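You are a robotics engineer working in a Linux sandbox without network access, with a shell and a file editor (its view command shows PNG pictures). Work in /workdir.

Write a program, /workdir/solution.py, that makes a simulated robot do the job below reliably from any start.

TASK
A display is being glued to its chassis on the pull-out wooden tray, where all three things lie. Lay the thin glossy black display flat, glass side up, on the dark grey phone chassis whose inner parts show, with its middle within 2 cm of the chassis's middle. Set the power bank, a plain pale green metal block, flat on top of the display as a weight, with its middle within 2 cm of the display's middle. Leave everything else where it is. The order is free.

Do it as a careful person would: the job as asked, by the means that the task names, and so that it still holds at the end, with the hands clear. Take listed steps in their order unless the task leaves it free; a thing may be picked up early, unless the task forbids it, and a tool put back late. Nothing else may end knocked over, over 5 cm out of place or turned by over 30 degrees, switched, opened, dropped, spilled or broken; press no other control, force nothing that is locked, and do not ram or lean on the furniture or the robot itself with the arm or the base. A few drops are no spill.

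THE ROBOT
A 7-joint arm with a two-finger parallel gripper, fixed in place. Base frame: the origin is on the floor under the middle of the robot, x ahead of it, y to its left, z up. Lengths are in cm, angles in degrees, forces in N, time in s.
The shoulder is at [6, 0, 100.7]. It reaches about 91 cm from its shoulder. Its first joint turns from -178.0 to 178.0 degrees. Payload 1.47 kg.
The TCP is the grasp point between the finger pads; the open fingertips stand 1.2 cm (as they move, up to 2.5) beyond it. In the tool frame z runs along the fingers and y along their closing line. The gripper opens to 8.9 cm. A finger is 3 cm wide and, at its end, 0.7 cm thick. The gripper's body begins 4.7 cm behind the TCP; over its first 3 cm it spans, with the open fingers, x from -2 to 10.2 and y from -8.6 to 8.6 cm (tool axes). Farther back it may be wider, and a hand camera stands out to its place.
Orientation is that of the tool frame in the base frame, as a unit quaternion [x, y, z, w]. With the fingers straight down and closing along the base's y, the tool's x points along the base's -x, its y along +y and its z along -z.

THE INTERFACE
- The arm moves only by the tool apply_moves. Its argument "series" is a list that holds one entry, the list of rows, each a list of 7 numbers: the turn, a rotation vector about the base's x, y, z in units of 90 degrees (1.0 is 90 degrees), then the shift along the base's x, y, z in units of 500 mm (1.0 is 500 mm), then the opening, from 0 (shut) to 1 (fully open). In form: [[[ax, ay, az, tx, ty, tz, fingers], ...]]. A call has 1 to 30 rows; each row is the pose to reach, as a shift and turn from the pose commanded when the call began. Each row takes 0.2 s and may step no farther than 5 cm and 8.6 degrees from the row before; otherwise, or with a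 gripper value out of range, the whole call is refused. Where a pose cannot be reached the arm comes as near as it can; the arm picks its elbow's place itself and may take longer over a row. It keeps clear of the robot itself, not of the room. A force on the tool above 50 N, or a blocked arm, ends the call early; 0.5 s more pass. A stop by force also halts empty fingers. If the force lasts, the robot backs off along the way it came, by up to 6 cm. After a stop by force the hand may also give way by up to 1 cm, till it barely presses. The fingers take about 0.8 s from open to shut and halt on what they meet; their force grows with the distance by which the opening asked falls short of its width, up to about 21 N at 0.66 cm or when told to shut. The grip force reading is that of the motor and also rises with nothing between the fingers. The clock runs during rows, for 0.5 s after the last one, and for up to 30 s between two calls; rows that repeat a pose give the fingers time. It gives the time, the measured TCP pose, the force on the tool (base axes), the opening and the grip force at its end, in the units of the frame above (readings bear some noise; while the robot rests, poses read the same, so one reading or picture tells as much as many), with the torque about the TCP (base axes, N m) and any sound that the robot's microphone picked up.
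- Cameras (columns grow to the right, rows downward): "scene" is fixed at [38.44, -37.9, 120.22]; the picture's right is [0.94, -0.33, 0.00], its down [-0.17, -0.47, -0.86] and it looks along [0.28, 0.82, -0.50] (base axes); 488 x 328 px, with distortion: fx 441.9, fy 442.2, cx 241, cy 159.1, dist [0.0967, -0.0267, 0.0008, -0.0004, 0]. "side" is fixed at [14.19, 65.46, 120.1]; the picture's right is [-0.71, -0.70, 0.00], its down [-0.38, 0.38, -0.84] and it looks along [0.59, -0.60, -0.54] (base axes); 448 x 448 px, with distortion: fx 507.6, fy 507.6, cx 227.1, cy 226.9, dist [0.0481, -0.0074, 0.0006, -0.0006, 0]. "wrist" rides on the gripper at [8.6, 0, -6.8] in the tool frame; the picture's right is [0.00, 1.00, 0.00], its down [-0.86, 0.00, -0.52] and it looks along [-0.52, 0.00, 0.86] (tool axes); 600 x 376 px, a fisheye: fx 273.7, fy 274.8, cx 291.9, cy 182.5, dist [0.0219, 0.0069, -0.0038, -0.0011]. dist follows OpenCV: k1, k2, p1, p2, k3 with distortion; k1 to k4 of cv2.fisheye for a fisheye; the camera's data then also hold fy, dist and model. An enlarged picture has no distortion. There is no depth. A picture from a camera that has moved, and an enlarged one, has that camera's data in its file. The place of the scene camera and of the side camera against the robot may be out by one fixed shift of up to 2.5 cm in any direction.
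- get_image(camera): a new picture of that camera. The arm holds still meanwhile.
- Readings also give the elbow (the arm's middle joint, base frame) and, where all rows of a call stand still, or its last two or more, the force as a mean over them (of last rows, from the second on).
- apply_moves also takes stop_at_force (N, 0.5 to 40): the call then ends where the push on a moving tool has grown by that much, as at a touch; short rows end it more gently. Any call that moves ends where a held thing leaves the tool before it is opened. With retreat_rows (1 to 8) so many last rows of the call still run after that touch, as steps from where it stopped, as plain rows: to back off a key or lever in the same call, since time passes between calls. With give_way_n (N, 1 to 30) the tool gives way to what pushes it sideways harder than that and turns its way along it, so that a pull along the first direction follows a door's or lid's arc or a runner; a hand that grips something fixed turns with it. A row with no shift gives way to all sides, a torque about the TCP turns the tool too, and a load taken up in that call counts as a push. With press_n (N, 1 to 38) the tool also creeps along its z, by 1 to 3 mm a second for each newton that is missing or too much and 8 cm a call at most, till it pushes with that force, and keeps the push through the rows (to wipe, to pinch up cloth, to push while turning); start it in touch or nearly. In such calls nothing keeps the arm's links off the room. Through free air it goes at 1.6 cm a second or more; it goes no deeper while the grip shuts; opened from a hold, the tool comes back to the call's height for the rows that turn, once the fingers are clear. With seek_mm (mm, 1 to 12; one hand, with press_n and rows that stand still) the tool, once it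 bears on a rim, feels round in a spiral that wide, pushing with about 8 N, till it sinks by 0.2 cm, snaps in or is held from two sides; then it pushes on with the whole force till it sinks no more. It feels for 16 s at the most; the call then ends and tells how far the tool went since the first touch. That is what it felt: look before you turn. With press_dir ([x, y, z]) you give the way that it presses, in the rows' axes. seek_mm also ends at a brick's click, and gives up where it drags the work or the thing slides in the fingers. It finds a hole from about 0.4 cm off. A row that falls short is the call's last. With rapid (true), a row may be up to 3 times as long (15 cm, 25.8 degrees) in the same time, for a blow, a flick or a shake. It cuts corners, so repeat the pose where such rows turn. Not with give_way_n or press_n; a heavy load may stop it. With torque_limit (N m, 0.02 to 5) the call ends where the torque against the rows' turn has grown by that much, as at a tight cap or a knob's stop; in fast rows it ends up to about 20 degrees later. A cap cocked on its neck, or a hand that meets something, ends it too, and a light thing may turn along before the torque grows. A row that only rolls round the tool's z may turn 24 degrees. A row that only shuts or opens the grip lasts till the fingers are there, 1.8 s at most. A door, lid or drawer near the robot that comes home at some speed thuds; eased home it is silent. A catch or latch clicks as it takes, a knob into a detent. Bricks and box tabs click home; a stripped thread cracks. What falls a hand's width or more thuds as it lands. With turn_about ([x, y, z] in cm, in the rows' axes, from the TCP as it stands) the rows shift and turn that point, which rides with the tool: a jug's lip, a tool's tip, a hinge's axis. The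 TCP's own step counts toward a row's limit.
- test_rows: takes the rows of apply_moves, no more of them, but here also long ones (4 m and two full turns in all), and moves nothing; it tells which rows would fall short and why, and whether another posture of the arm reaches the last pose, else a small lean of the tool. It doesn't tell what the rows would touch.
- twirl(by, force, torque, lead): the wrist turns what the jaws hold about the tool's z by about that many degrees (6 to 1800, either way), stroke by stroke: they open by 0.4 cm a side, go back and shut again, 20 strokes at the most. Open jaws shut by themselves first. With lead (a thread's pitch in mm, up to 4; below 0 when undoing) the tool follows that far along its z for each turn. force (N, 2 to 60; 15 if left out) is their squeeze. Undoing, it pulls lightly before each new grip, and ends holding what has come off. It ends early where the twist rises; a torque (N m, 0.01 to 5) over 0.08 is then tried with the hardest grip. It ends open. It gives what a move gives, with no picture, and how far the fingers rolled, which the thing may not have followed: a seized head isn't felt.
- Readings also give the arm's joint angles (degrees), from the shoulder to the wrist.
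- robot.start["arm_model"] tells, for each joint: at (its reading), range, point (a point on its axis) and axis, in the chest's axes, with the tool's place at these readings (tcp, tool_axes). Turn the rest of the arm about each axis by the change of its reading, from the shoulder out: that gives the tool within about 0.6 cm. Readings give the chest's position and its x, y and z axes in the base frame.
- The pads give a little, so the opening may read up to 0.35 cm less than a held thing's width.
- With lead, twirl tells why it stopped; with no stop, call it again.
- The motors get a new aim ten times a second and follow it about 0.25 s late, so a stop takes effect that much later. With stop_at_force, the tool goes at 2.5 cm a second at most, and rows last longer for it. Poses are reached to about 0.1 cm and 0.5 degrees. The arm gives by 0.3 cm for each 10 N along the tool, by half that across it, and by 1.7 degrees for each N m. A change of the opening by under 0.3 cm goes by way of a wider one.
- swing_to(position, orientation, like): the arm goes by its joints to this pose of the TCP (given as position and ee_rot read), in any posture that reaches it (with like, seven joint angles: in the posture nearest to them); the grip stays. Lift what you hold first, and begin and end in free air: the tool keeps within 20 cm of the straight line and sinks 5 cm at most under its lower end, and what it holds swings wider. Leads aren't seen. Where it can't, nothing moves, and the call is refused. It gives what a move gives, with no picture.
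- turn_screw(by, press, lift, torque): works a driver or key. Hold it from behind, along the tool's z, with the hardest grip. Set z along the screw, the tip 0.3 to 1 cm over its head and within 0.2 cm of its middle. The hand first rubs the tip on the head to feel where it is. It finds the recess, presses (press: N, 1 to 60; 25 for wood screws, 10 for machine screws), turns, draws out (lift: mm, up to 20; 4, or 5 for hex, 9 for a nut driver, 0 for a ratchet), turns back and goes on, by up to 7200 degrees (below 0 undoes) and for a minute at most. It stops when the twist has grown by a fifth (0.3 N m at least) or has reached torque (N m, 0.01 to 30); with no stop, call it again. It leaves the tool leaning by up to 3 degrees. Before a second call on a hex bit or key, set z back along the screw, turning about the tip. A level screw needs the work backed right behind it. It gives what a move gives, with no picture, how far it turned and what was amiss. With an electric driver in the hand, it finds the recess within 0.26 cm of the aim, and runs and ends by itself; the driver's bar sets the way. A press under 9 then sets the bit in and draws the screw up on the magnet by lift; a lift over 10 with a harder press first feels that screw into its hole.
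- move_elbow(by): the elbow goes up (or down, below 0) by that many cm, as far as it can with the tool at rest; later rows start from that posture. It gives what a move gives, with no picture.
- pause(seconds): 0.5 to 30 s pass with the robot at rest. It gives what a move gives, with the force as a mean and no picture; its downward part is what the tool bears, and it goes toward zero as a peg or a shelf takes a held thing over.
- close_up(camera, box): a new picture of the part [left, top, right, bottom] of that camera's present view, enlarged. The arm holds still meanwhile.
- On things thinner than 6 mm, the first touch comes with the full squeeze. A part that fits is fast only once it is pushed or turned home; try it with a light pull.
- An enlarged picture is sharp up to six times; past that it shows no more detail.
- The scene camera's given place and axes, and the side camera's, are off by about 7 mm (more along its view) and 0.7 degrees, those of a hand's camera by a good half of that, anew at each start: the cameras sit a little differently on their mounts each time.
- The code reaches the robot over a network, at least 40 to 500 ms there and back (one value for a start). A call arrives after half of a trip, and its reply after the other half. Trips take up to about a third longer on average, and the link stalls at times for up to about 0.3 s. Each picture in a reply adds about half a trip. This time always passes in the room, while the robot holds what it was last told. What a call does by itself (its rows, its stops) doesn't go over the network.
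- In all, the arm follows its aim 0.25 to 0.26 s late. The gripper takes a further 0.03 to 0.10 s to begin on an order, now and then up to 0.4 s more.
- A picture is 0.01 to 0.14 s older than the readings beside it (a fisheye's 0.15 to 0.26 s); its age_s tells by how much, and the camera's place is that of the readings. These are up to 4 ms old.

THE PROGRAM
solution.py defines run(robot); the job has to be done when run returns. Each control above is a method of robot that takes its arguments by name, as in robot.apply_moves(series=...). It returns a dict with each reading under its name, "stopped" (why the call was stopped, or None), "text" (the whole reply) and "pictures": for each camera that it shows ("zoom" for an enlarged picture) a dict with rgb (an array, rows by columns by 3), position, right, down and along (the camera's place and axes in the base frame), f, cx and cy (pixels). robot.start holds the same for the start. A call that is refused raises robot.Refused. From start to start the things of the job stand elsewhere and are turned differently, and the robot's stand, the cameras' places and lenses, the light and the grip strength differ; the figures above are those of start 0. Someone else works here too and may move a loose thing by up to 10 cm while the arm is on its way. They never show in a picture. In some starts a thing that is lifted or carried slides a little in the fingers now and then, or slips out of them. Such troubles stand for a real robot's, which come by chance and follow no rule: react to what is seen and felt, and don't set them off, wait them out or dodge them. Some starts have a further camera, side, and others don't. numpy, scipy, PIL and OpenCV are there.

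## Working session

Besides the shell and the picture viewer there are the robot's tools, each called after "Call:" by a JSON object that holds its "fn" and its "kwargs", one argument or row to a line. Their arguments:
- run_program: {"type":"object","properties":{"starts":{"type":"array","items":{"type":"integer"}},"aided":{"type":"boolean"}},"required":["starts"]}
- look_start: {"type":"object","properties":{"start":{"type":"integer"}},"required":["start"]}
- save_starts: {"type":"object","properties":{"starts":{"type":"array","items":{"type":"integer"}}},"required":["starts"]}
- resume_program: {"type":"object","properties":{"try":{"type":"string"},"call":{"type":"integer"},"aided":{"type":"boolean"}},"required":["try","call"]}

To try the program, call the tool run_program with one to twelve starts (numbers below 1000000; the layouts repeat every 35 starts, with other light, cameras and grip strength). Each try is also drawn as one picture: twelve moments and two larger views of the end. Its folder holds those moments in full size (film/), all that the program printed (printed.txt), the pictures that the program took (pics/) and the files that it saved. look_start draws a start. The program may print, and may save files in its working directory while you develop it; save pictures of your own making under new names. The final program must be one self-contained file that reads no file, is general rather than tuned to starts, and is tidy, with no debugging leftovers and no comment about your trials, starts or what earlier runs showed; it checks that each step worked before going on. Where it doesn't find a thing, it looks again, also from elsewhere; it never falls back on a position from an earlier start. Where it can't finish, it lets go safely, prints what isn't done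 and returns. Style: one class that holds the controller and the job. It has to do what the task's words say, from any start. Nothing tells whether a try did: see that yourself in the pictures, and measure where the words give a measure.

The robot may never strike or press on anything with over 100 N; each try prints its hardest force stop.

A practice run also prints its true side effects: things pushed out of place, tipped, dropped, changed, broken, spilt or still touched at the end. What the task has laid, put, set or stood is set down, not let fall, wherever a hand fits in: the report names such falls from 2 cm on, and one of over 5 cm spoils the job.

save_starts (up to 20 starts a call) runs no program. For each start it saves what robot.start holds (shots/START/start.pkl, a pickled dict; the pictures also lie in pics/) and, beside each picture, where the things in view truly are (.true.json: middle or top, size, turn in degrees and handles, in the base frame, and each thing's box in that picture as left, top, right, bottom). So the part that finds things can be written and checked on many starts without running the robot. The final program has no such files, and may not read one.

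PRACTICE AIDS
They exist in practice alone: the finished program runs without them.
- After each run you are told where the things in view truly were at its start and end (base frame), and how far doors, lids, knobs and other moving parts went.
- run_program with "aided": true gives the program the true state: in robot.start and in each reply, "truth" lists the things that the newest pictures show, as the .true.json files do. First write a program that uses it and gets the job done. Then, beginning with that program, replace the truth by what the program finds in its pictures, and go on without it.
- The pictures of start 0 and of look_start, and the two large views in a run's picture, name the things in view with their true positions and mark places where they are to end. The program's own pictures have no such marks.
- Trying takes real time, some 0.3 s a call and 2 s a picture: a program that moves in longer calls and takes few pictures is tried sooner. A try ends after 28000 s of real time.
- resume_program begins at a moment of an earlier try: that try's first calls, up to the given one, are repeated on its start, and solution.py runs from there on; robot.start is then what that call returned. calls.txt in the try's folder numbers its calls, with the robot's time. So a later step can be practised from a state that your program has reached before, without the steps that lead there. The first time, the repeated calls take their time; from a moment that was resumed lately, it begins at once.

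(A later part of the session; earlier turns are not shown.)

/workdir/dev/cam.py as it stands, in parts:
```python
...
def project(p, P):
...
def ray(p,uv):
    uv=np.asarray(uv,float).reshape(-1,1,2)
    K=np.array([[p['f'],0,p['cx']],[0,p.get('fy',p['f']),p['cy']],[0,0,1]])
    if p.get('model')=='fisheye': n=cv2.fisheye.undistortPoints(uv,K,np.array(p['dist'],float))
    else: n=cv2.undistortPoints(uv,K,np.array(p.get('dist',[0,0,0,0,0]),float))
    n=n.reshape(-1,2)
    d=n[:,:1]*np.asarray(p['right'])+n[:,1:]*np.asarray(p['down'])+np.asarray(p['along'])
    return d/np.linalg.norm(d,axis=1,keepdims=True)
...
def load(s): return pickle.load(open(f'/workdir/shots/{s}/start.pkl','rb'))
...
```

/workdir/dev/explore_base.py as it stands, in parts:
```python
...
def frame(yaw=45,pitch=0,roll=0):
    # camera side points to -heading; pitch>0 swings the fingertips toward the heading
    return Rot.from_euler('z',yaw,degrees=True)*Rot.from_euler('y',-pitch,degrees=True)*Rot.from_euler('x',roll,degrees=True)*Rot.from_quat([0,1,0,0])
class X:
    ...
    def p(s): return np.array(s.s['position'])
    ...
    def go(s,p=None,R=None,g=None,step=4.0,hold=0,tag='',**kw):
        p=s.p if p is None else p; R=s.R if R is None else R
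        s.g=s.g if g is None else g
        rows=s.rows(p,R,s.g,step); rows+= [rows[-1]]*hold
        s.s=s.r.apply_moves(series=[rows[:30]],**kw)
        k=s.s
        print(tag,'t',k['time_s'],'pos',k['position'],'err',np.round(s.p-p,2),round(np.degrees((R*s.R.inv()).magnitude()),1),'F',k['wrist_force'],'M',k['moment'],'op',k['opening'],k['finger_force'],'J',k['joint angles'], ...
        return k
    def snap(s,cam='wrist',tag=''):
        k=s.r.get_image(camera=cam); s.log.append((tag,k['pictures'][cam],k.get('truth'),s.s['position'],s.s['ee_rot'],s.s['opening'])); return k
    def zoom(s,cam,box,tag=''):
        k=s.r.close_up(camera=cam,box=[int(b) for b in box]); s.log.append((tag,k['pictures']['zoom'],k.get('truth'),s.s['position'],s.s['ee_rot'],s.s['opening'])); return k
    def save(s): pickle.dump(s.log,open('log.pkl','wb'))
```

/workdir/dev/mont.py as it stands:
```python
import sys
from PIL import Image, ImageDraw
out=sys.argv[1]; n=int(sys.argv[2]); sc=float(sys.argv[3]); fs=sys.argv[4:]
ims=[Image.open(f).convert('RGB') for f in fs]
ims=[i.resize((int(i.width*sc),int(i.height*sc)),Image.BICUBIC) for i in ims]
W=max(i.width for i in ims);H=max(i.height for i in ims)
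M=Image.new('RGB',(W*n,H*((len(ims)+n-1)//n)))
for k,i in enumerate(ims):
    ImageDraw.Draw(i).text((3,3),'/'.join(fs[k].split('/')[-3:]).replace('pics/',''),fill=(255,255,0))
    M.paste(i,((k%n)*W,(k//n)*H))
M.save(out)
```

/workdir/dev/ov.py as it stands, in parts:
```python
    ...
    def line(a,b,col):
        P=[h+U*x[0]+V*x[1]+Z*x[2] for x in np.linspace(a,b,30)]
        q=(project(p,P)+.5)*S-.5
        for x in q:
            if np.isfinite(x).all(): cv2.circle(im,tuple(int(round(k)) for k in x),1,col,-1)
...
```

View /workdir/dev/m.png

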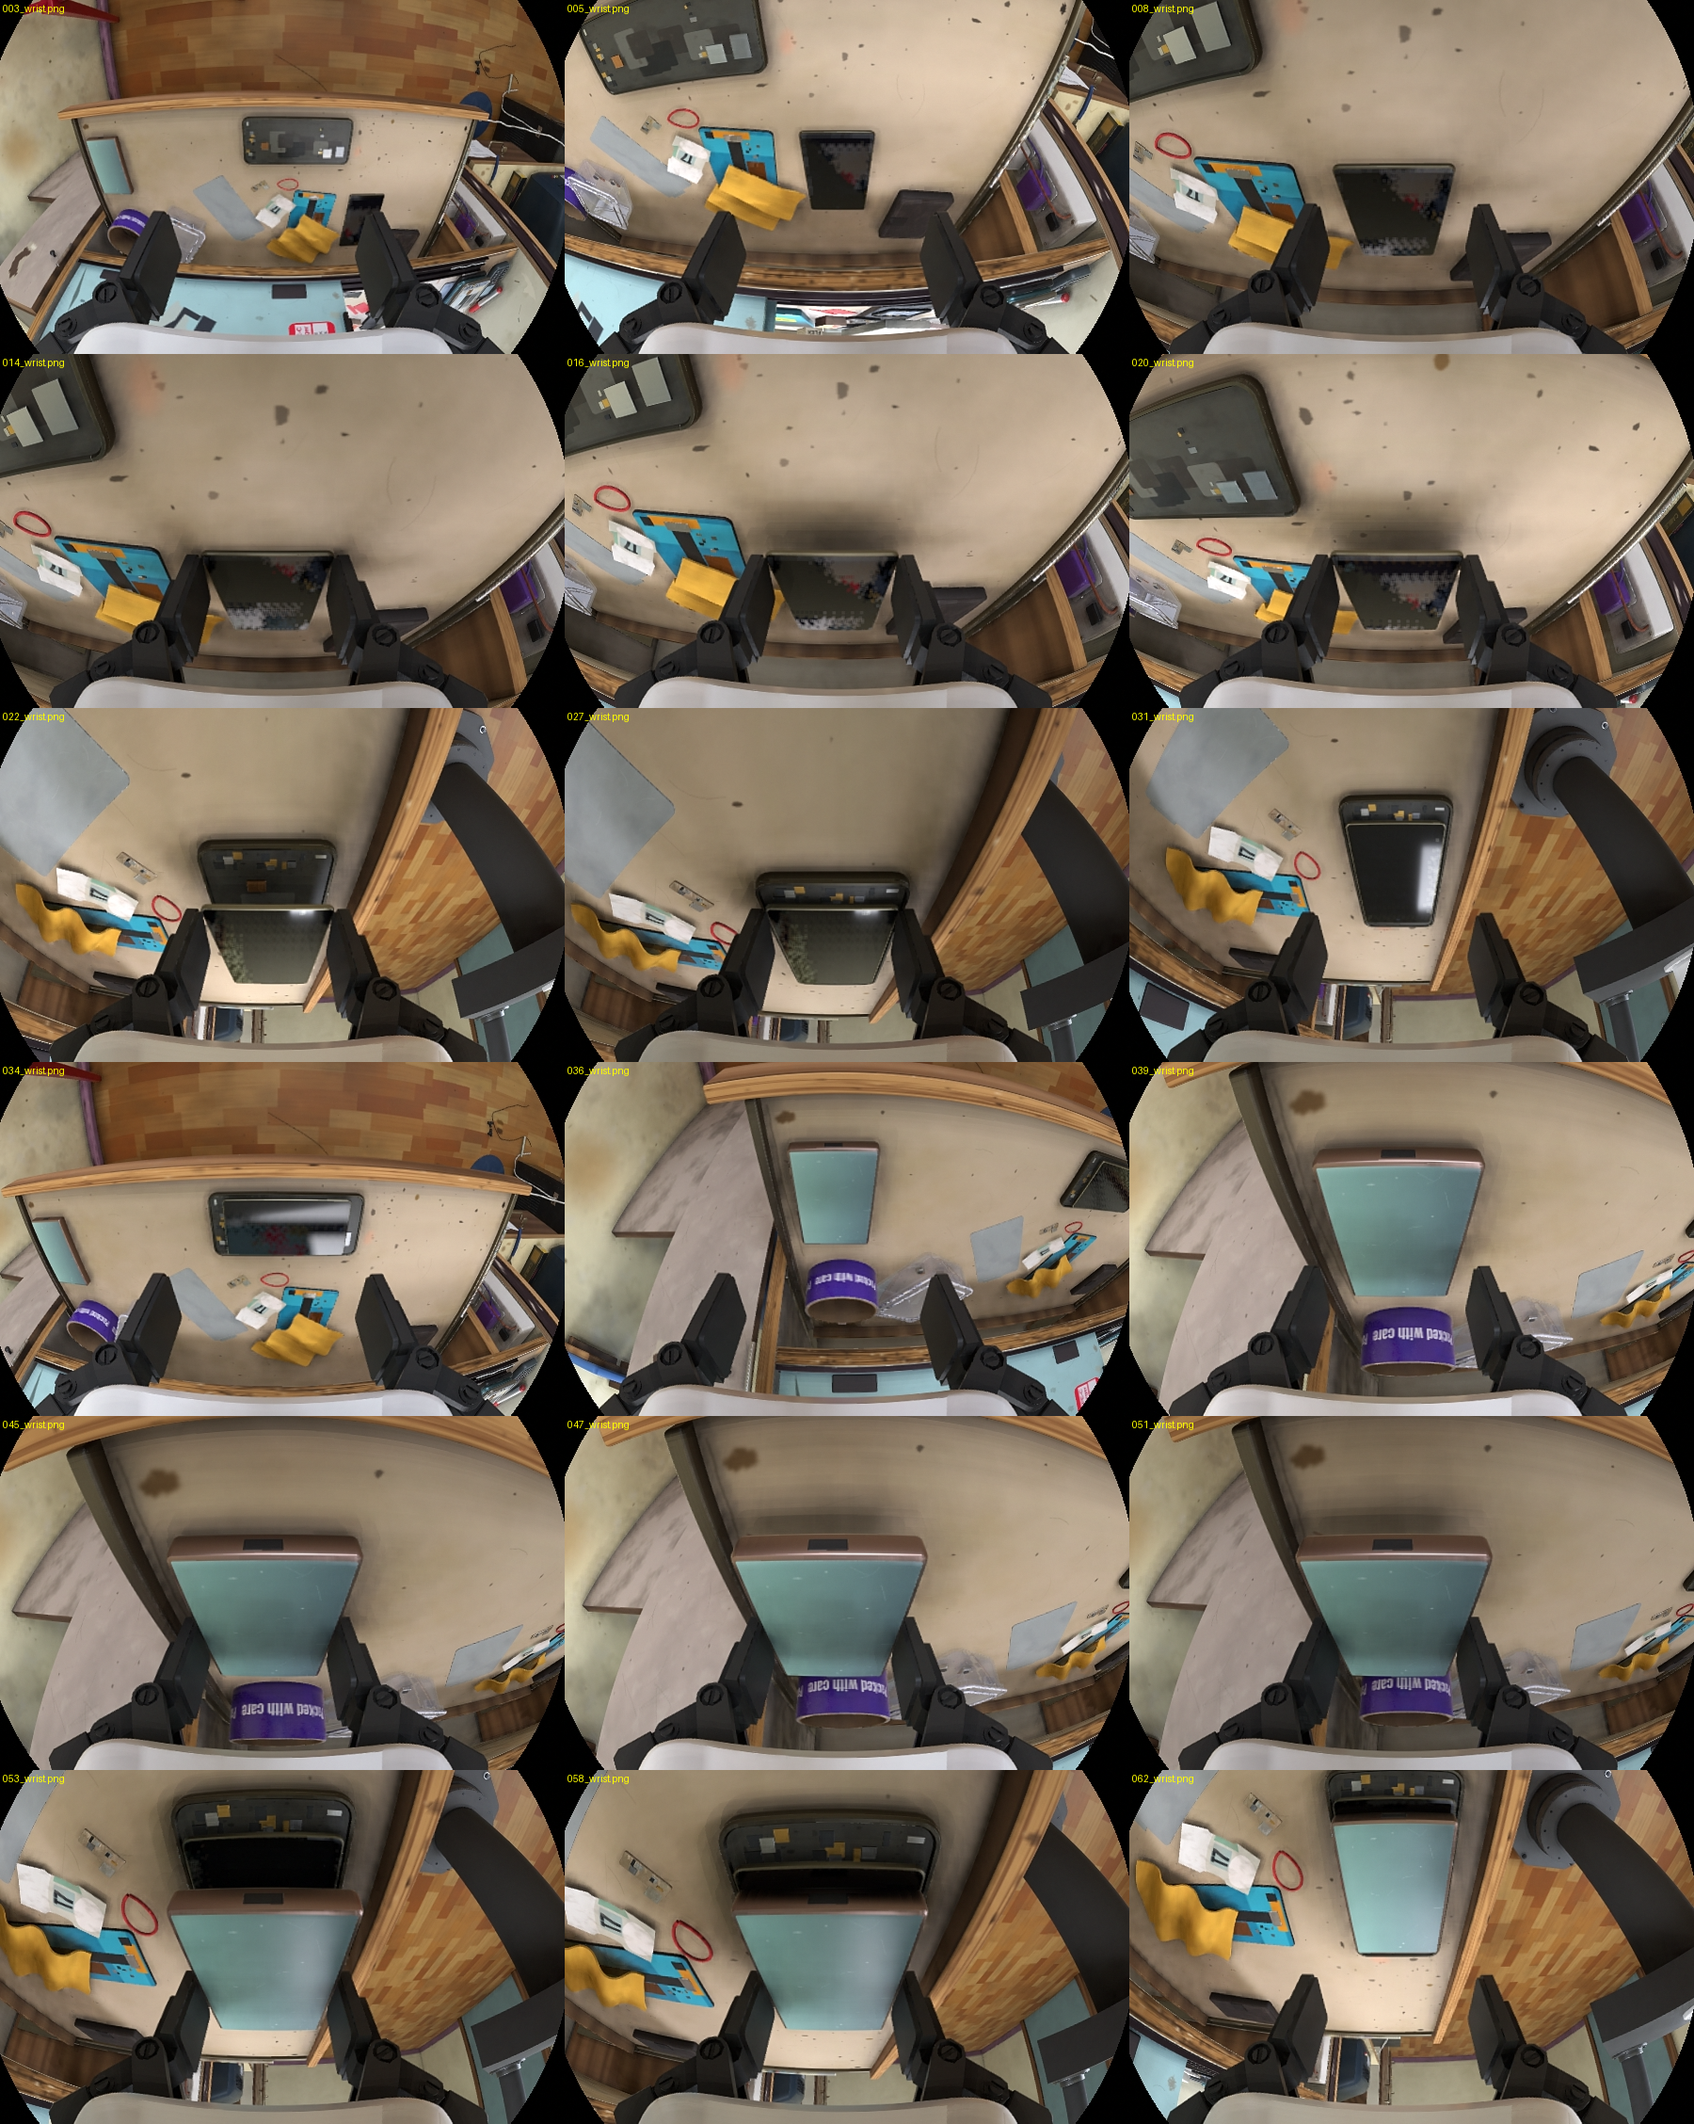

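```bash
cd /workdir; cat dev/explore_base.py > solution.py; cat >> solution.py <<'E'
def run(robot):
    x=X(robot)
    def see(tag,cam='wrist'):
        k=x.snap(cam,tag)
        for t in k['truth']:
            x.th[t['name']]=t
            if t['name'] in('old display','dark phone chassis','pull-out tray'): print('      ',tag,t['name'],t['centre'],t.get('yaw'),t.get('tilt'),t.get('foot_top_z'),t.get('now'))
    h=np.array(x.th['pull-out tray']['handles'][0]); h[2]=0
    P=lambda u,v,z:h+U*u+V*v+Z*z
    uv=lambda: print('    uvz',round((x.p-h)@U,2),round((x.p-h)@V,2),x.p[2])
    x.s=robot.swing_to(position=list(P(0,0,92)),orientation=list(frame(45,0).as_quat()),like=[25,10,0,120,0,50,160])
    R=frame(45,0)
    x.go(P(5,-10,73),R,g=0,hold=2); x.go(P(5,-10,70),R)
    x.go(P(0,-10,70),R,step=0.2,stop_at_force=3,tag='lip inner (tcp-1.5)'); uv()
    x.go(P(6,-10,73),R); x.go(P(6,26,73),R); x.go(P(6,26,69.7),R)
    x.go(P(6,32,69.7),R,step=0.25,stop_at_force=3,tag='rail inner (tcp+.7)'); uv()
    x.go(P(6,26,74),R); x.go(P(6,20,80),R)
    x.zoom('side',[100,50,400,350]); x.zoom('scene',[50,0,300,250])
    for z in (72,):
        x.go(P(11,15,z),R); x.go(P(17,15,z),R,step=0.25,stop_at_force=3,tag=f'vertical to counter z{z}'); uv(); x.snap('side'); x.snap('scene')
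        x.go(P(8,15,z),R)
    for pitch,z in ((20,70.5),(33,70.7),(33,77.5),(33,79.5)):
        R=frame(45,pitch)
        x.go(P(10,15,z+1),R);x.go(P(15,15,z),R); x.go(P(22,15,z),R,step=0.25,stop_at_force=3,tag=f'pitch {pitch} to counter z{z}'); uv(); x.snap('side'); x.snap('scene')
        x.go(P(10,15,z+1),R)
    # drag the display
    R=frame(45,0)
    x.go(P(8,19,76),R,g=0.35,hold=2); see('before')
    c=np.array(x.th['old display']['centre']); c[2]=70.5
    c-=U*max(0,(c-h)@U-12)
    x.go(c,R); x.go(c-Z*1.5,R,step=0.1,stop_at_force=2.5,tag='on display')
    x.go(x.p+V*4,R,step=0.4,press_n=4,tag='drag +v'); see('dragged')
    x.go(x.p-U*4,R,step=0.4,press_n=4,tag='drag -u'); see('dragged')
    x.go(x.p+U*3,R,step=0.4,press_n=4,tag='drag +u'); see('dragged')
    x.go(x.p+Z*8,R); see('end')
    print(robot.test_rows(series=[[[0,0,0,0.8,0,0,1]]]))
    x.save()
E
```

```text
(no output)
```

Call:
{"fn": "run_program", "kwargs": {
  "starts": [2],
  "aided": true
}}

```text
start 2: the program ran to its end; ended at 89 s after 54 calls; force stops 0; side effects: none; picture: runs/005_start2/film.png
truly, at the start (base frame, cm): old display middle [49.1, 48.9, 67.1], turned -45.0 degrees; dark phone chassis middle [53.7, 31.1, 67.3], turned 45.0 degrees; power bank middle [71.5, 18.3, 67.5], turned -45.0 degrees; rubber band middle [59.6, 35.4, 67.1]; metal bracket middle [63.1, 32.9, 67.1], turned -100.0 degrees; stickered sliding door middle [75.6, 32.4, 88.0], slid to 0.0 (shut 27.0, open 0.0); small parts bag middle [64.5, 37.7, 67.3]; inner sliding door middle [76.4, 33.9, 88.0], slid to 0.0 (shut 36.0, open 0.0); flex connector middle [62.2, 52.1, 78.1], turned 35.0 degrees; display backing plate middle [70.1, 32.6, 67.0], turned -15.0 degrees; new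 display middle [63.3, 44.1, 67.1], turned -52.0 degrees; pull-out tray middle [66.6, 39.4, 66.3], slid to 20.0 (shut 0.0, open 20.0); yellow cleaning cloth middle [65.8, 46.1, 67.9]; red opening pick middle [63.7, 57.3, 78.0], turned -8.0 degrees; camera module middle [77.3, 29.9, 67.6], turned -45.0 degrees; scrap antenna bezel middle [57.3, 61.3, 78.7], turned -162.0 degrees
truly, at the end (base frame, cm): old display middle [49.1, 48.9, 67.1], turned -45.0 degrees; dark phone chassis middle [53.7, 31.1, 67.3], turned 45.0 degrees; power bank middle [71.5, 18.3, 67.5], turned -45.0 degrees; flex connector middle [62.2, 52.1, 78.1], turned 35.0 degrees; rubber band middle [59.6, 35.4, 67.1]; scrap antenna bezel middle [57.3, 61.3, 78.7], turned -162.0 degrees; new display middle [63.3, 44.1, 67.1], turned -52.0 degrees; red opening pick middle [63.7, 57.3, 78.0], turned -8.0 degrees; flip cover middle [54.7, 62.0, 67.6], turned -52.0 degrees; small parts bag middle [64.5, 37.7, 67.3]; yellow cleaning cloth middle [65.8, 46.1, 67.9]; metal bracket middle [63.1, 32.9, 67.1], turned -100.0 degrees; phone case middle [60.2, 63.5, 78.2], turned -55.0 degrees; speaker module middle [62.8, 61.5, 78.7], turned 2.0 degrees; pull-out tray middle [66.6, 39.4, 66.3], slid to 20.0 (shut 0.0, open 20.0); loose display middle [51.5, 72.2, 78.1], turned -44.0 degrees
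truly, parts that move: stickered sliding door slides from 270 (shut) to 0 (open) mm: 0 at the start, 0 to 0 on the way, 0 at the end; inner sliding door slides from 360 (shut) to 0 (open) mm: 0 at the start, 0 to 0 on the way, 0 at the end; pull-out tray slides from 0 (shut) to 200 (open) mm: 200 at the start, 200 to 200 on the way, 200 at the end; switch board rocker turns from -9 (shut) to 9 (open) degrees: -9 at the start, -9 to -9 on the way, -9 at the end
last pose from here)', 'would fall short': 'row 1 (row 1: the arm is stretched; short by 39.7 cm and 0.0 degrees; no clear posture reaches the last pose from here)', 'truth': [{'name': 'old display', 'centre': [49.1, 48.9, 67.1], 'size': [6.2, 12.0, 0.3], 'yaw': -45.0, 'tilt': 0, 'foot_top_z': [67.0, 67.3]}, {'name': 'dark phone chassis', 'centre': [53.7, 31.1, 67.3], 'size': [6.8, 14.8, 0.7], 'yaw': 45.0, 'tilt': 0, 'foot_top_z': [67.0, 67.7]}, {'name': 'power bank', 'centre': [71.5, 18.3, 67.5], 'size': [6.2, 10.4, 1.1], 'yaw': -45.0, 'tilt': 0, 'foot_top_z': [67.0, 68.1]}, {'name': 'flex connector', 'centre': [62.2, 52.1, 78.1], 'size': [1.6, 3.4, 0.1], 'yaw': 35.0, 'tilt': 0, 'foot_top_z': [78.0, 78.1]}, {'name': 'rubber band', 'centre': [59.6, 35.4, 67.1], 'corners': [[60.8, 34.9, 67.1], [59.1, 36.8, 67.1], [58.3, 36.0, 67.1], [60.4, 34.2, 67.1]], 'top_z': 67.1}, {'name': 'scrap antenna bezel', 'centre': [57.3, 61.3, 78.7], 'size': [3.8, 6.0, 0.4], 'yaw': -162.0, 'tilt': 0, 'foot_top_z': [78.5, 78.9]}, {'name': 'new display', 'centre': [63.3, 44.1, 67.1], 'size': [6.8, 14.8, 0.2], 'yaw': -52.0, 'tilt': 0, 'foot_top_z': [67.0, 67.2]}, {'name': 'red opening pick', 'centre': [63.7, 57.3, 78.0], 'size': [3.1, 5.4, 0.1], 'yaw': -8.0, 'tilt': 0, 'foot_top_z': [78.0, 78.1]}, {'name': 'flip cover', 'centre': [54.7, 62.0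, 67.6], 'size': [6.6, 10.0, 1.2], 'yaw': -52.0, 'tilt': 0, 'foot_top_z': [67.0, 68.2]}, {'name': 'small parts bag', 'centre': [64.5, 37.7, 67.3], 'corners': [[67.3, 39.8, 67.6], [61.2, 39.1, 67.4], [61.7, 35.6, 67.4], [67.8, 36.3, 67.6]], 'top_z': 67.6}, {'name': 'yellow cleaning cloth', 'centre': [65.8, 46.1, 67.9], 'corners': [[70.1, 51.0, 67.3], [60.0, 50.0, 67.4], [61.2, 41.3, 67.5], [71.5, 42.4, 67.6]], 'top_z': 68.8}, {'name': 'metal bracket', 'centre': [63.1, 32.9, 67.1], 'size': [1.6, 2.6, 0.1], 'yaw': -100.0, 'tilt': 0, 'foot_top_z': [67.0, 67.1]}, {'name': 'phone case', 'centre': [60.2, 63.5, 78.2], 'size': [7.4, 15.0, 0.5], 'yaw': -55.0, 'tilt': 0, 'foot_top_z': [78.0, 78.5]}, {'name': 'speaker module', 'centre': [62.8, 61.5, 78.7], 'size': [1.6, 5.0, 0.4], 'yaw': 2.0, 'tilt': 0, 'foot_top_z': [78.5, 78.9]}, {'name': 'pull-out tray', 'centre': [66.6, 39.4, 66.3], 'handles': [[52.1, 24.5, 67.6]], 'moves': 'slides', 'axis': [-0.71, -0.71, 0.0], 'now': 20.0, 'shut_open': [0.0, 20.0]}, {'name': 'loose display', 'centre': [51.5, 72.2, 78.1], 'size': [6.6, 12.5, 0.3], 'yaw': -44.0, 'tilt': 0, 'foot_top_z': [78.0, 78.3]}], 'pictures': {}}
```

```bash
cd /workdir; grep -v "^ t " runs/005_start2/printed.txt | sed 's/J \[[^]]*\]//' | grep -v "chassis\|tray" | cut -c1-230; cd runs/005_start2/pics;  python3 ../../../dev/mont.py /workdir/dev/m.png 4 1 $(ls *zoom.png *side.png *scene.png | tail -n +3)
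```

```text
lip inner (tcp-1.5) t 14.2 pos [60.75, 18.9, 70.15] err [1.58 1.47 0.15] 0.2 F [0.8, -0.1, 1.2] M [0.04, -0.02, 0.04] op 0.02 18.3  stopped in row 16: the force on the tool changed by as much as was asked; the commanded pose now l
    uvz 2.16 -10.08 70.15
rail inner (tcp+.7) t 24.5 pos [34.26, 50.62, 69.46] err [ 0.54 -0.75 -0.24] 0.2 F [1.1, -0.7, -0.7] M [0.03, -0.01, -0.02] op 0.02 18.5  stopped in row 24: the force on the tool changed by as much as was asked; the commanded pose
    uvz 5.85 31.08 69.46
vertical to counter z72 t 34.4 pos [53.47, 47.04, 72.0] err [-0.04 -0.09  0.  ] 0.2 F [0.1, -0.4, 0.7] M [0.01, 0.0, -0.02] op 0.02 18.7  None []
    uvz 16.91 14.97 72.0
pitch 20 to counter z70.5 t 44.8 pos [56.27, 49.91, 70.51] err [-0.78 -0.75  0.01] 0.4 F [0.3, -0.8, 0.2] M [-0.01, 0.0, 0.0] op 0.02 18.7  stopped in row 26: the force on the tool changed by as much as was asked; the commanded po
    uvz 20.92 15.02 70.51
pitch 33 to counter z70.7 t 56.1 pos [56.85, 50.68, 70.57] err [-0.2   0.02 -0.13] 0.4 F [-0.5, 1.0, 0.5] M [-0.01, -0.03, 0.02] op 0.02 18.5  None []
    uvz 21.87 15.15 70.57
pitch 33 to counter z77.5 t 64.3 pos [54.52, 48.18, 77.57] err [-2.53 -2.48  0.07] 0.3 F [-0.4, 0.7, -0.1] M [-0.05, 0.04, -0.02] op 0.02 18.8  stopped in row 16: the force on the tool changed by as much as was asked; the commande
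    uvz 18.46 15.03 77.57
pitch 33 to counter z79.5 t 72.7 pos [54.69, 48.5, 79.72] err [-2.36 -2.16  0.22] 0.4 F [-1.0, -0.3, -1.1] M [0.0, -0.01, -0.05] op 0.02 18.0  stopped in row 17: the force on the tool changed by as much as was asked; the commanded
    uvz 18.8 15.14 79.72
       before old display [49.1, 48.9, 67.1] -45.0 0 [67.0, 67.3] None
on display t 80.4 pos [44.53, 43.67, 75.5] err [-2.36 -3.02  6.5 ] 1.7 F [-0.5, 0.4, 0.6] M [-0.04, -0.01, -0.03] op 3.08 0.1  None []
drag +v t 81.5 pos [44.05, 44.07, 75.26] err [ 2.35 -2.43 -0.24] 1.7 F [0.4, -0.9, -0.4] M [-0.02, -0.01, -0.01] op 3.08 0.0  None []
       dragged old display [49.1, 48.9, 67.1] -45.0 0 [67.0, 67.3] None
drag -u t 84.7 pos [41.29, 41.16, 73.4] err [ 0.07 -0.08 -1.86] 0.4 F [0.1, 0.1, -0.3] M [-0.02, 0.03, 0.01] op 3.08 0.0  None []
       dragged old display [49.1, 48.9, 67.1] -45.0 0 [67.0, 67.3] None
drag +u t 87.3 pos [43.35, 43.33, 72.05] err [-0.06  0.05 -1.35] 0.2 F [0.7, 1.6, 0.4] M [-0.04, 0.0, 0.0] op 3.08 0.2  None []
       dragged old display [49.1, 48.9, 67.1] -45.0 0 [67.0, 67.3] None
       end old display [49.1, 48.9, 67.1] -45.0 0 [67.0, 67.3] None
```

View /workdir/dev/m.png

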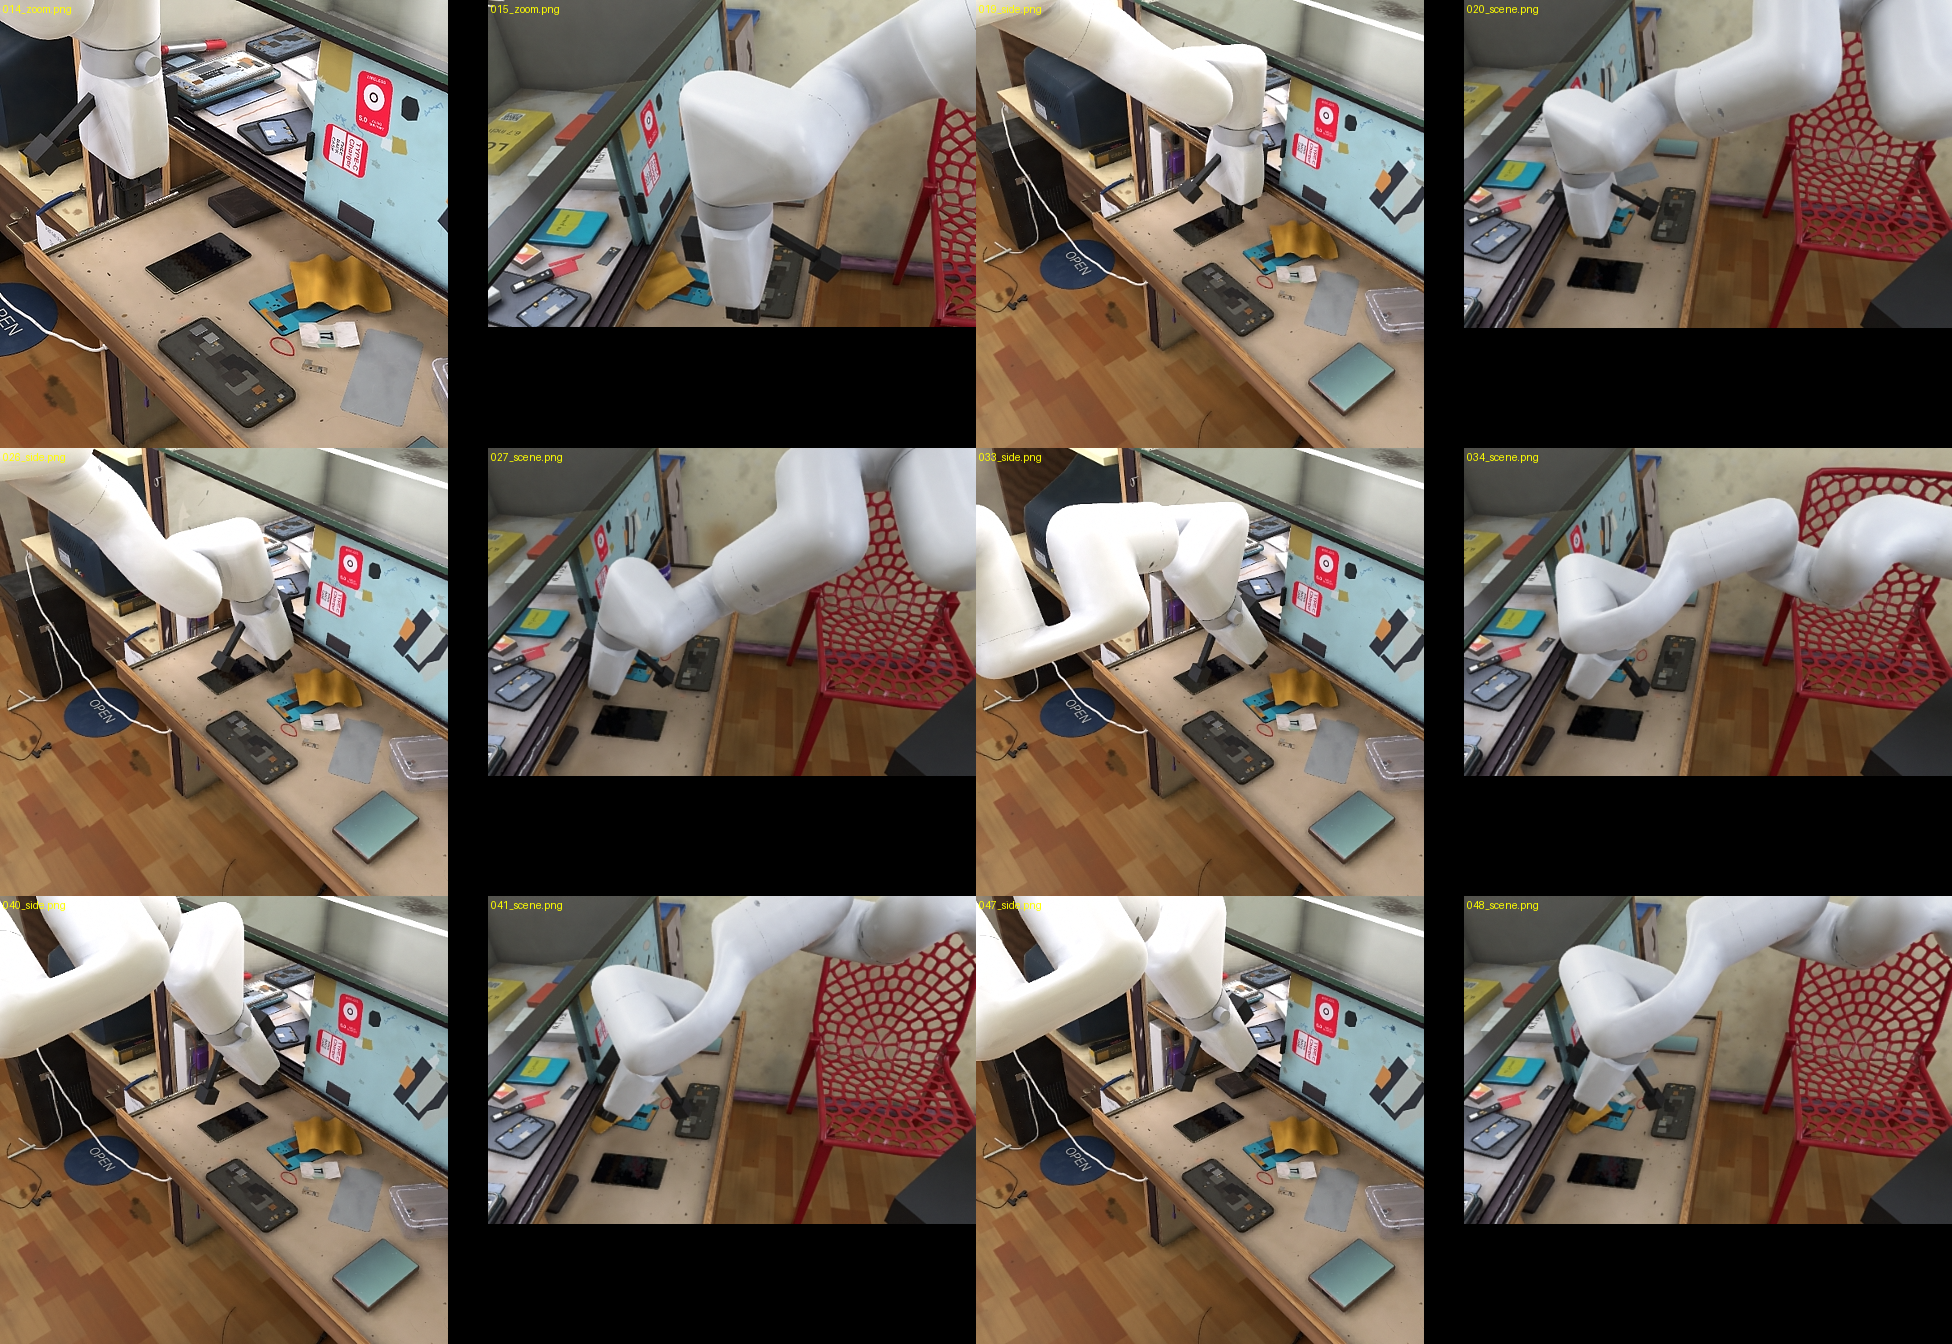

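```bash
cd /workdir; grep -v "^    " runs/005_start2/printed.txt | sed 's/F \[[^]]*\] M \[[^]]*\]//' | cut -c1-190 | tail -32
```

```text
 t 17.9 pos [38.11, 47.24, 73.2] err [0.15 0.11 0.2 ] 0.3  op 0.02 18.8 J [82.2, 43.6, -29.5, 102.5, 30.6, 41.8, 171.2] None []
 t 19.0 pos [37.88, 47.19, 69.69] err [-0.08  0.06 -0.01] 0.2  op 0.02 18.7 J [80.6, 47.7, -27.1, 101.4, 32.5, 39.0, 170.1] None []
rail inner (tcp+.7) t 24.5 pos [34.26, 50.62, 69.46] err [ 0.54 -0.75 -0.24] 0.2  op 0.02 18.5 J [89.5, 51.7, -32.7, 97.9, 38.9, 42.4, 171.8] stopped in row 24: the force on the tool changed
 t 25.7 pos [38.15, 47.05, 73.92] err [ 0.19 -0.08 -0.08] 0.1  op 0.02 18.7 J [87.5, 45.0, -36.2, 102.2, 36.3, 44.8, 167.7] None []
 t 27.0 pos [42.04, 43.09, 80.14] err [-0.16  0.21  0.14] 0.2  op 0.02 18.8 J [86.0, 37.2, -41.2, 104.6, 31.4, 50.0, 164.7] None []
 t 28.9 pos [49.27, 42.9, 72.0] err [-0.    0.02  0.  ] 0.0  op 0.02 18.6 J [72.0, 53.1, -34.2, 90.2, 37.0, 48.4, 158.2] None []
vertical to counter z72 t 34.4 pos [53.47, 47.04, 72.0] err [-0.04 -0.09  0.  ] 0.2  op 0.02 18.7 J [65.1, 63.4, -32.9, 69.0, 35.2, 57.3, 163.2] None []
 t 36.4 pos [47.15, 40.72, 71.84] err [-0.   -0.04 -0.16] 0.0  op 0.02 18.5 J [75.3, 49.1, -35.3, 99.0, 38.4, 44.6, 156.0] None []
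 t 37.7 pos [48.52, 42.22, 71.69] err [-0.04  0.04  0.19] 0.4  op 0.02 18.4 J [70.8, 43.9, -23.1, 110.3, 56.6, 14.3, 138.2] None []
 t 38.8 pos [52.03, 45.62, 70.46] err [-0.07 -0.09 -0.04] 0.3  op 0.02 18.8 J [69.1, 52.3, -24.9, 97.7, 53.0, 19.7, 143.2] None []
pitch 20 to counter z70.5 t 44.8 pos [56.27, 49.91, 70.51] err [-0.78 -0.75  0.01] 0.4  op 0.02 18.7 J [67.0, 62.0, -28.2, 80.4, 47.8, 27.8, 151.6] stopped in row 26: the force on the tool c
 t 46.8 pos [48.95, 42.33, 71.43] err [ 0.39  0.15 -0.07] 0.5  op 0.02 19.2 J [70.0, 44.6, -22.4, 109.5, 56.1, 13.6, 138.3] None []
 t 48.3 pos [48.46, 42.12, 71.81] err [-0.1  -0.06  0.11] 0.4  op 0.02 18.7 J [21.9, 49.9, 37.1, 112.1, 65.3, -26.6, 103.8] None []
 t 49.6 pos [52.03, 45.58, 70.77] err [-0.07 -0.13  0.07] 0.3  op 0.02 18.7 J [32.6, 55.7, 27.5, 90.3, 95.0, -20.9, 74.9] None []
pitch 33 to counter z70.7 t 56.1 pos [56.85, 50.68, 70.57] err [-0.2   0.02 -0.13] 0.4  op 0.02 18.5 J [34.1, 84.8, 53.6, 36.1, 108.8, -43.6, 26.9] None []
 t 58.2 pos [48.5, 42.17, 71.78] err [-0.06 -0.01  0.08] 0.8  op 0.02 18.8 J [57.3, 43.5, -5.9, 103.1, 124.3, -0.6, 64.5] None []
 t 59.3 pos [48.74, 42.1, 78.33] err [ 0.18 -0.08 -0.17] 0.7  op 0.02 18.8 J [31.1, 39.1, 27.1, 102.7, 110.9, -19.9, 65.1] None []
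 t 60.4 pos [52.02, 45.82, 77.53] err [-0.08  0.11  0.03] 0.2  op 0.02 18.9 J [26.5, 52.1, 36.7, 85.1, 112.5, -28.8, 53.4] None []
pitch 33 to counter z77.5 t 64.3 pos [54.52, 48.18, 77.57] err [-2.53 -2.48  0.07] 0.3  op 0.02 18.8 J [26.4, 62.3, 43.2, 68.5, 114.1, -36.6, 42.1] stopped in row 16: the force on the tool c
 t 66.2 pos [48.55, 42.05, 78.61] err [-0.01 -0.13  0.11] 0.4  op 0.02 18.4 J [32.6, 37.4, 25.2, 105.1, 108.0, -18.0, 69.3] None []
 t 67.3 pos [48.62, 42.13, 80.39] err [ 0.06 -0.05 -0.11] 0.2  op 0.02 18.7 J [25.9, 37.9, 33.2, 102.9, 111.7, -22.4, 62.4] None []
 t 68.5 pos [52.06, 45.6, 79.31] err [-0.04 -0.11 -0.19] 0.4  op 0.02 18.8 J [23.7, 52.1, 41.0, 84.0, 113.5, -32.3, 50.1] None []
pitch 33 to counter z79.5 t 72.7 pos [54.69, 48.5, 79.72] err [-2.36 -2.16  0.22] 0.4  op 0.02 18.0 J [26.0, 63.2, 46.9, 64.5, 115.0, -41.0, 38.2] stopped in row 17: the force on the tool ch
 t 74.8 pos [48.48, 42.18, 80.41] err [-0.08  0.   -0.09] 0.4  op 0.02 19.0 J [26.7, 37.4, 32.8, 103.9, 109.3, -22.3, 65.4] None []
 t 76.8 pos [44.59, 43.58, 76.28] err [ 0.27 -0.01  0.28] 1.8  op 3.08 0.0 J [39.7, 82.2, 54.9, 27.6, 124.7, -79.9, 17.3] None []
 t 77.9 pos [44.54, 43.62, 76.14] err [-2.35 -3.07  5.64] 1.8  op 3.08 0.1 J [39.8, 82.4, 54.9, 27.4, 124.6, -79.9, 17.3] None []
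on display t 80.4 pos [44.53, 43.67, 75.5] err [-2.36 -3.02  6.5 ] 1.7  op 3.08 0.1 J [39.0, 86.7, 72.5, 26.0, 106.8, -83.7, 18.8] None []
drag +v t 81.5 pos [44.05, 44.07, 75.26] err [ 2.35 -2.43 -0.24] 1.7  op 3.08 0.0 J [39.6, 86.9, 72.5, 26.1, 106.7, -83.6, 19.5] None []
drag -u t 84.7 pos [41.29, 41.16, 73.4] err [ 0.07 -0.08 -1.86] 0.4  op 3.08 0.0 J [23.1, 81.2, 70.9, 63.9, 106.6, -77.4, 38.7] None []
drag +u t 87.3 pos [43.35, 43.33, 72.05] err [-0.06  0.05 -1.35] 0.2  op 3.08 0.2 J [34.9, 88.1, 72.0, 36.5, 105.8, -80.8, 24.8] None []
 t 88.8 pos [43.26, 43.41, 80.1] err [-0.09  0.08  0.05] 0.1  op 3.08 0.0 J [36.1, 81.7, 73.9, 33.9, 108.1, -88.2, 23.4] None []
{'stopped': None, 'text': 'would fall short: row 1 (row 1: the arm is stretched; short by 39.7 cm and 0.0 degrees; no clear posture reaches the last pose from here)', 'would fall short': 'ro
```

```bash
cd /workdir/dev; cat > ov2.py <<'E'
from cam import *
from PIL import Image
from scipy.spatial.transform import Rotation as Rot
import itertools
log=pickle.load(open('../runs/003_start0/log.pkl','rb'))
out=[]
for tag,p,tr,pos,q,op in log:
    if 'dist' not in p and abs(p['position'][0]-14.19)<1:
        R=Rot.from_quat(q); S=2
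        im=cv2.resize(p['rgb'],None,fx=S,fy=S,interpolation=cv2.INTER_CUBIC)
        def box(x,y,z,col):
            C=np.array(list(itertools.product(x,y,z)),float); Q=(project(p,np.array(pos)+R.apply(C))+.5)*S
            for i,j in itertools.combinations(range(8),2):
                if (C[i]!=C[j]).sum()==1: cv2.line(im,tuple(Q[i].astype(int)),tuple(Q[j].astype(int)),col,1)
        e=np.interp(op,[6.86,8.89],[1.89,1.23])
        box((-1.5,1.5),(op/2,op/2+.7),(-2,e),(255,0,0))
        box((-5.4,-3),(-2,2),(-13,-8.5),(0,255,0))
        box((8,10.8),(-1.2,1.2),(-9,-6),(0,255,255))
        box((-2,2),(-5,5),(-15,-4.7),(255,0,255))
        out.append(im)
ims=[]
log=pickle.load(open('../runs/004_start14/log.pkl','rb'))
def blocked(o,d,lo,hi):
    t1=(lo-o)/d;t2=(hi-o)/d
    return np.minimum(t1,t2).max(-1)<np.maximum(t1,t2).min(-1)
for i in (0,4):
    tag,p,tr,pos,q,op=log[i]; R=Rot.from_quat(q)
    yy,xx=np.mgrid[:376,:600]; d=R.inv().apply(ray(p,np.stack([xx,yy],-1))); o=R.inv().apply(p['position']-pos)
    e=np.interp(op,[6.2,6.86,8.89],[2.07,1.89,1.23]); m=np.zeros(len(d),bool)
    for s in(1,-1):
        for lo,hi in (((-1.8,op/2-.3,-3),(1.8,op/2+1.3,e+.3)),((-1.5,op/2,-6),(1.5,op/2+4,e-2.8))):
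            a=np.array(lo)*[1,s,1];b=np.array(hi)*[1,s,1]; m|=blocked(o,d,np.minimum(a,b),np.maximum(a,b))
    m|=blocked(o,d,np.array([-3,-6,-15]),np.array([2.4,6,-4.4]))
    m|=np.degrees(np.arccos(ray(p,np.stack([xx,yy],-1))@p['along']))>61
    im=p['rgb'].copy(); m=m.reshape(376,600); im[m]=im[m]*.7+np.array([70,0,0]); ims.append(cv2.resize(im,(896,561)))
Image.fromarray(np.vstack([np.hstack(out),np.hstack(ims)])).save('ov.png')
E
python3 ov2.py
```

```text
/workdir/dev/ov2.py:34: RuntimeWarning: invalid value encountered in arccos
  m|=np.degrees(np.arccos(ray(p,np.stack([xx,yy],-1))@p['along']))>61
```

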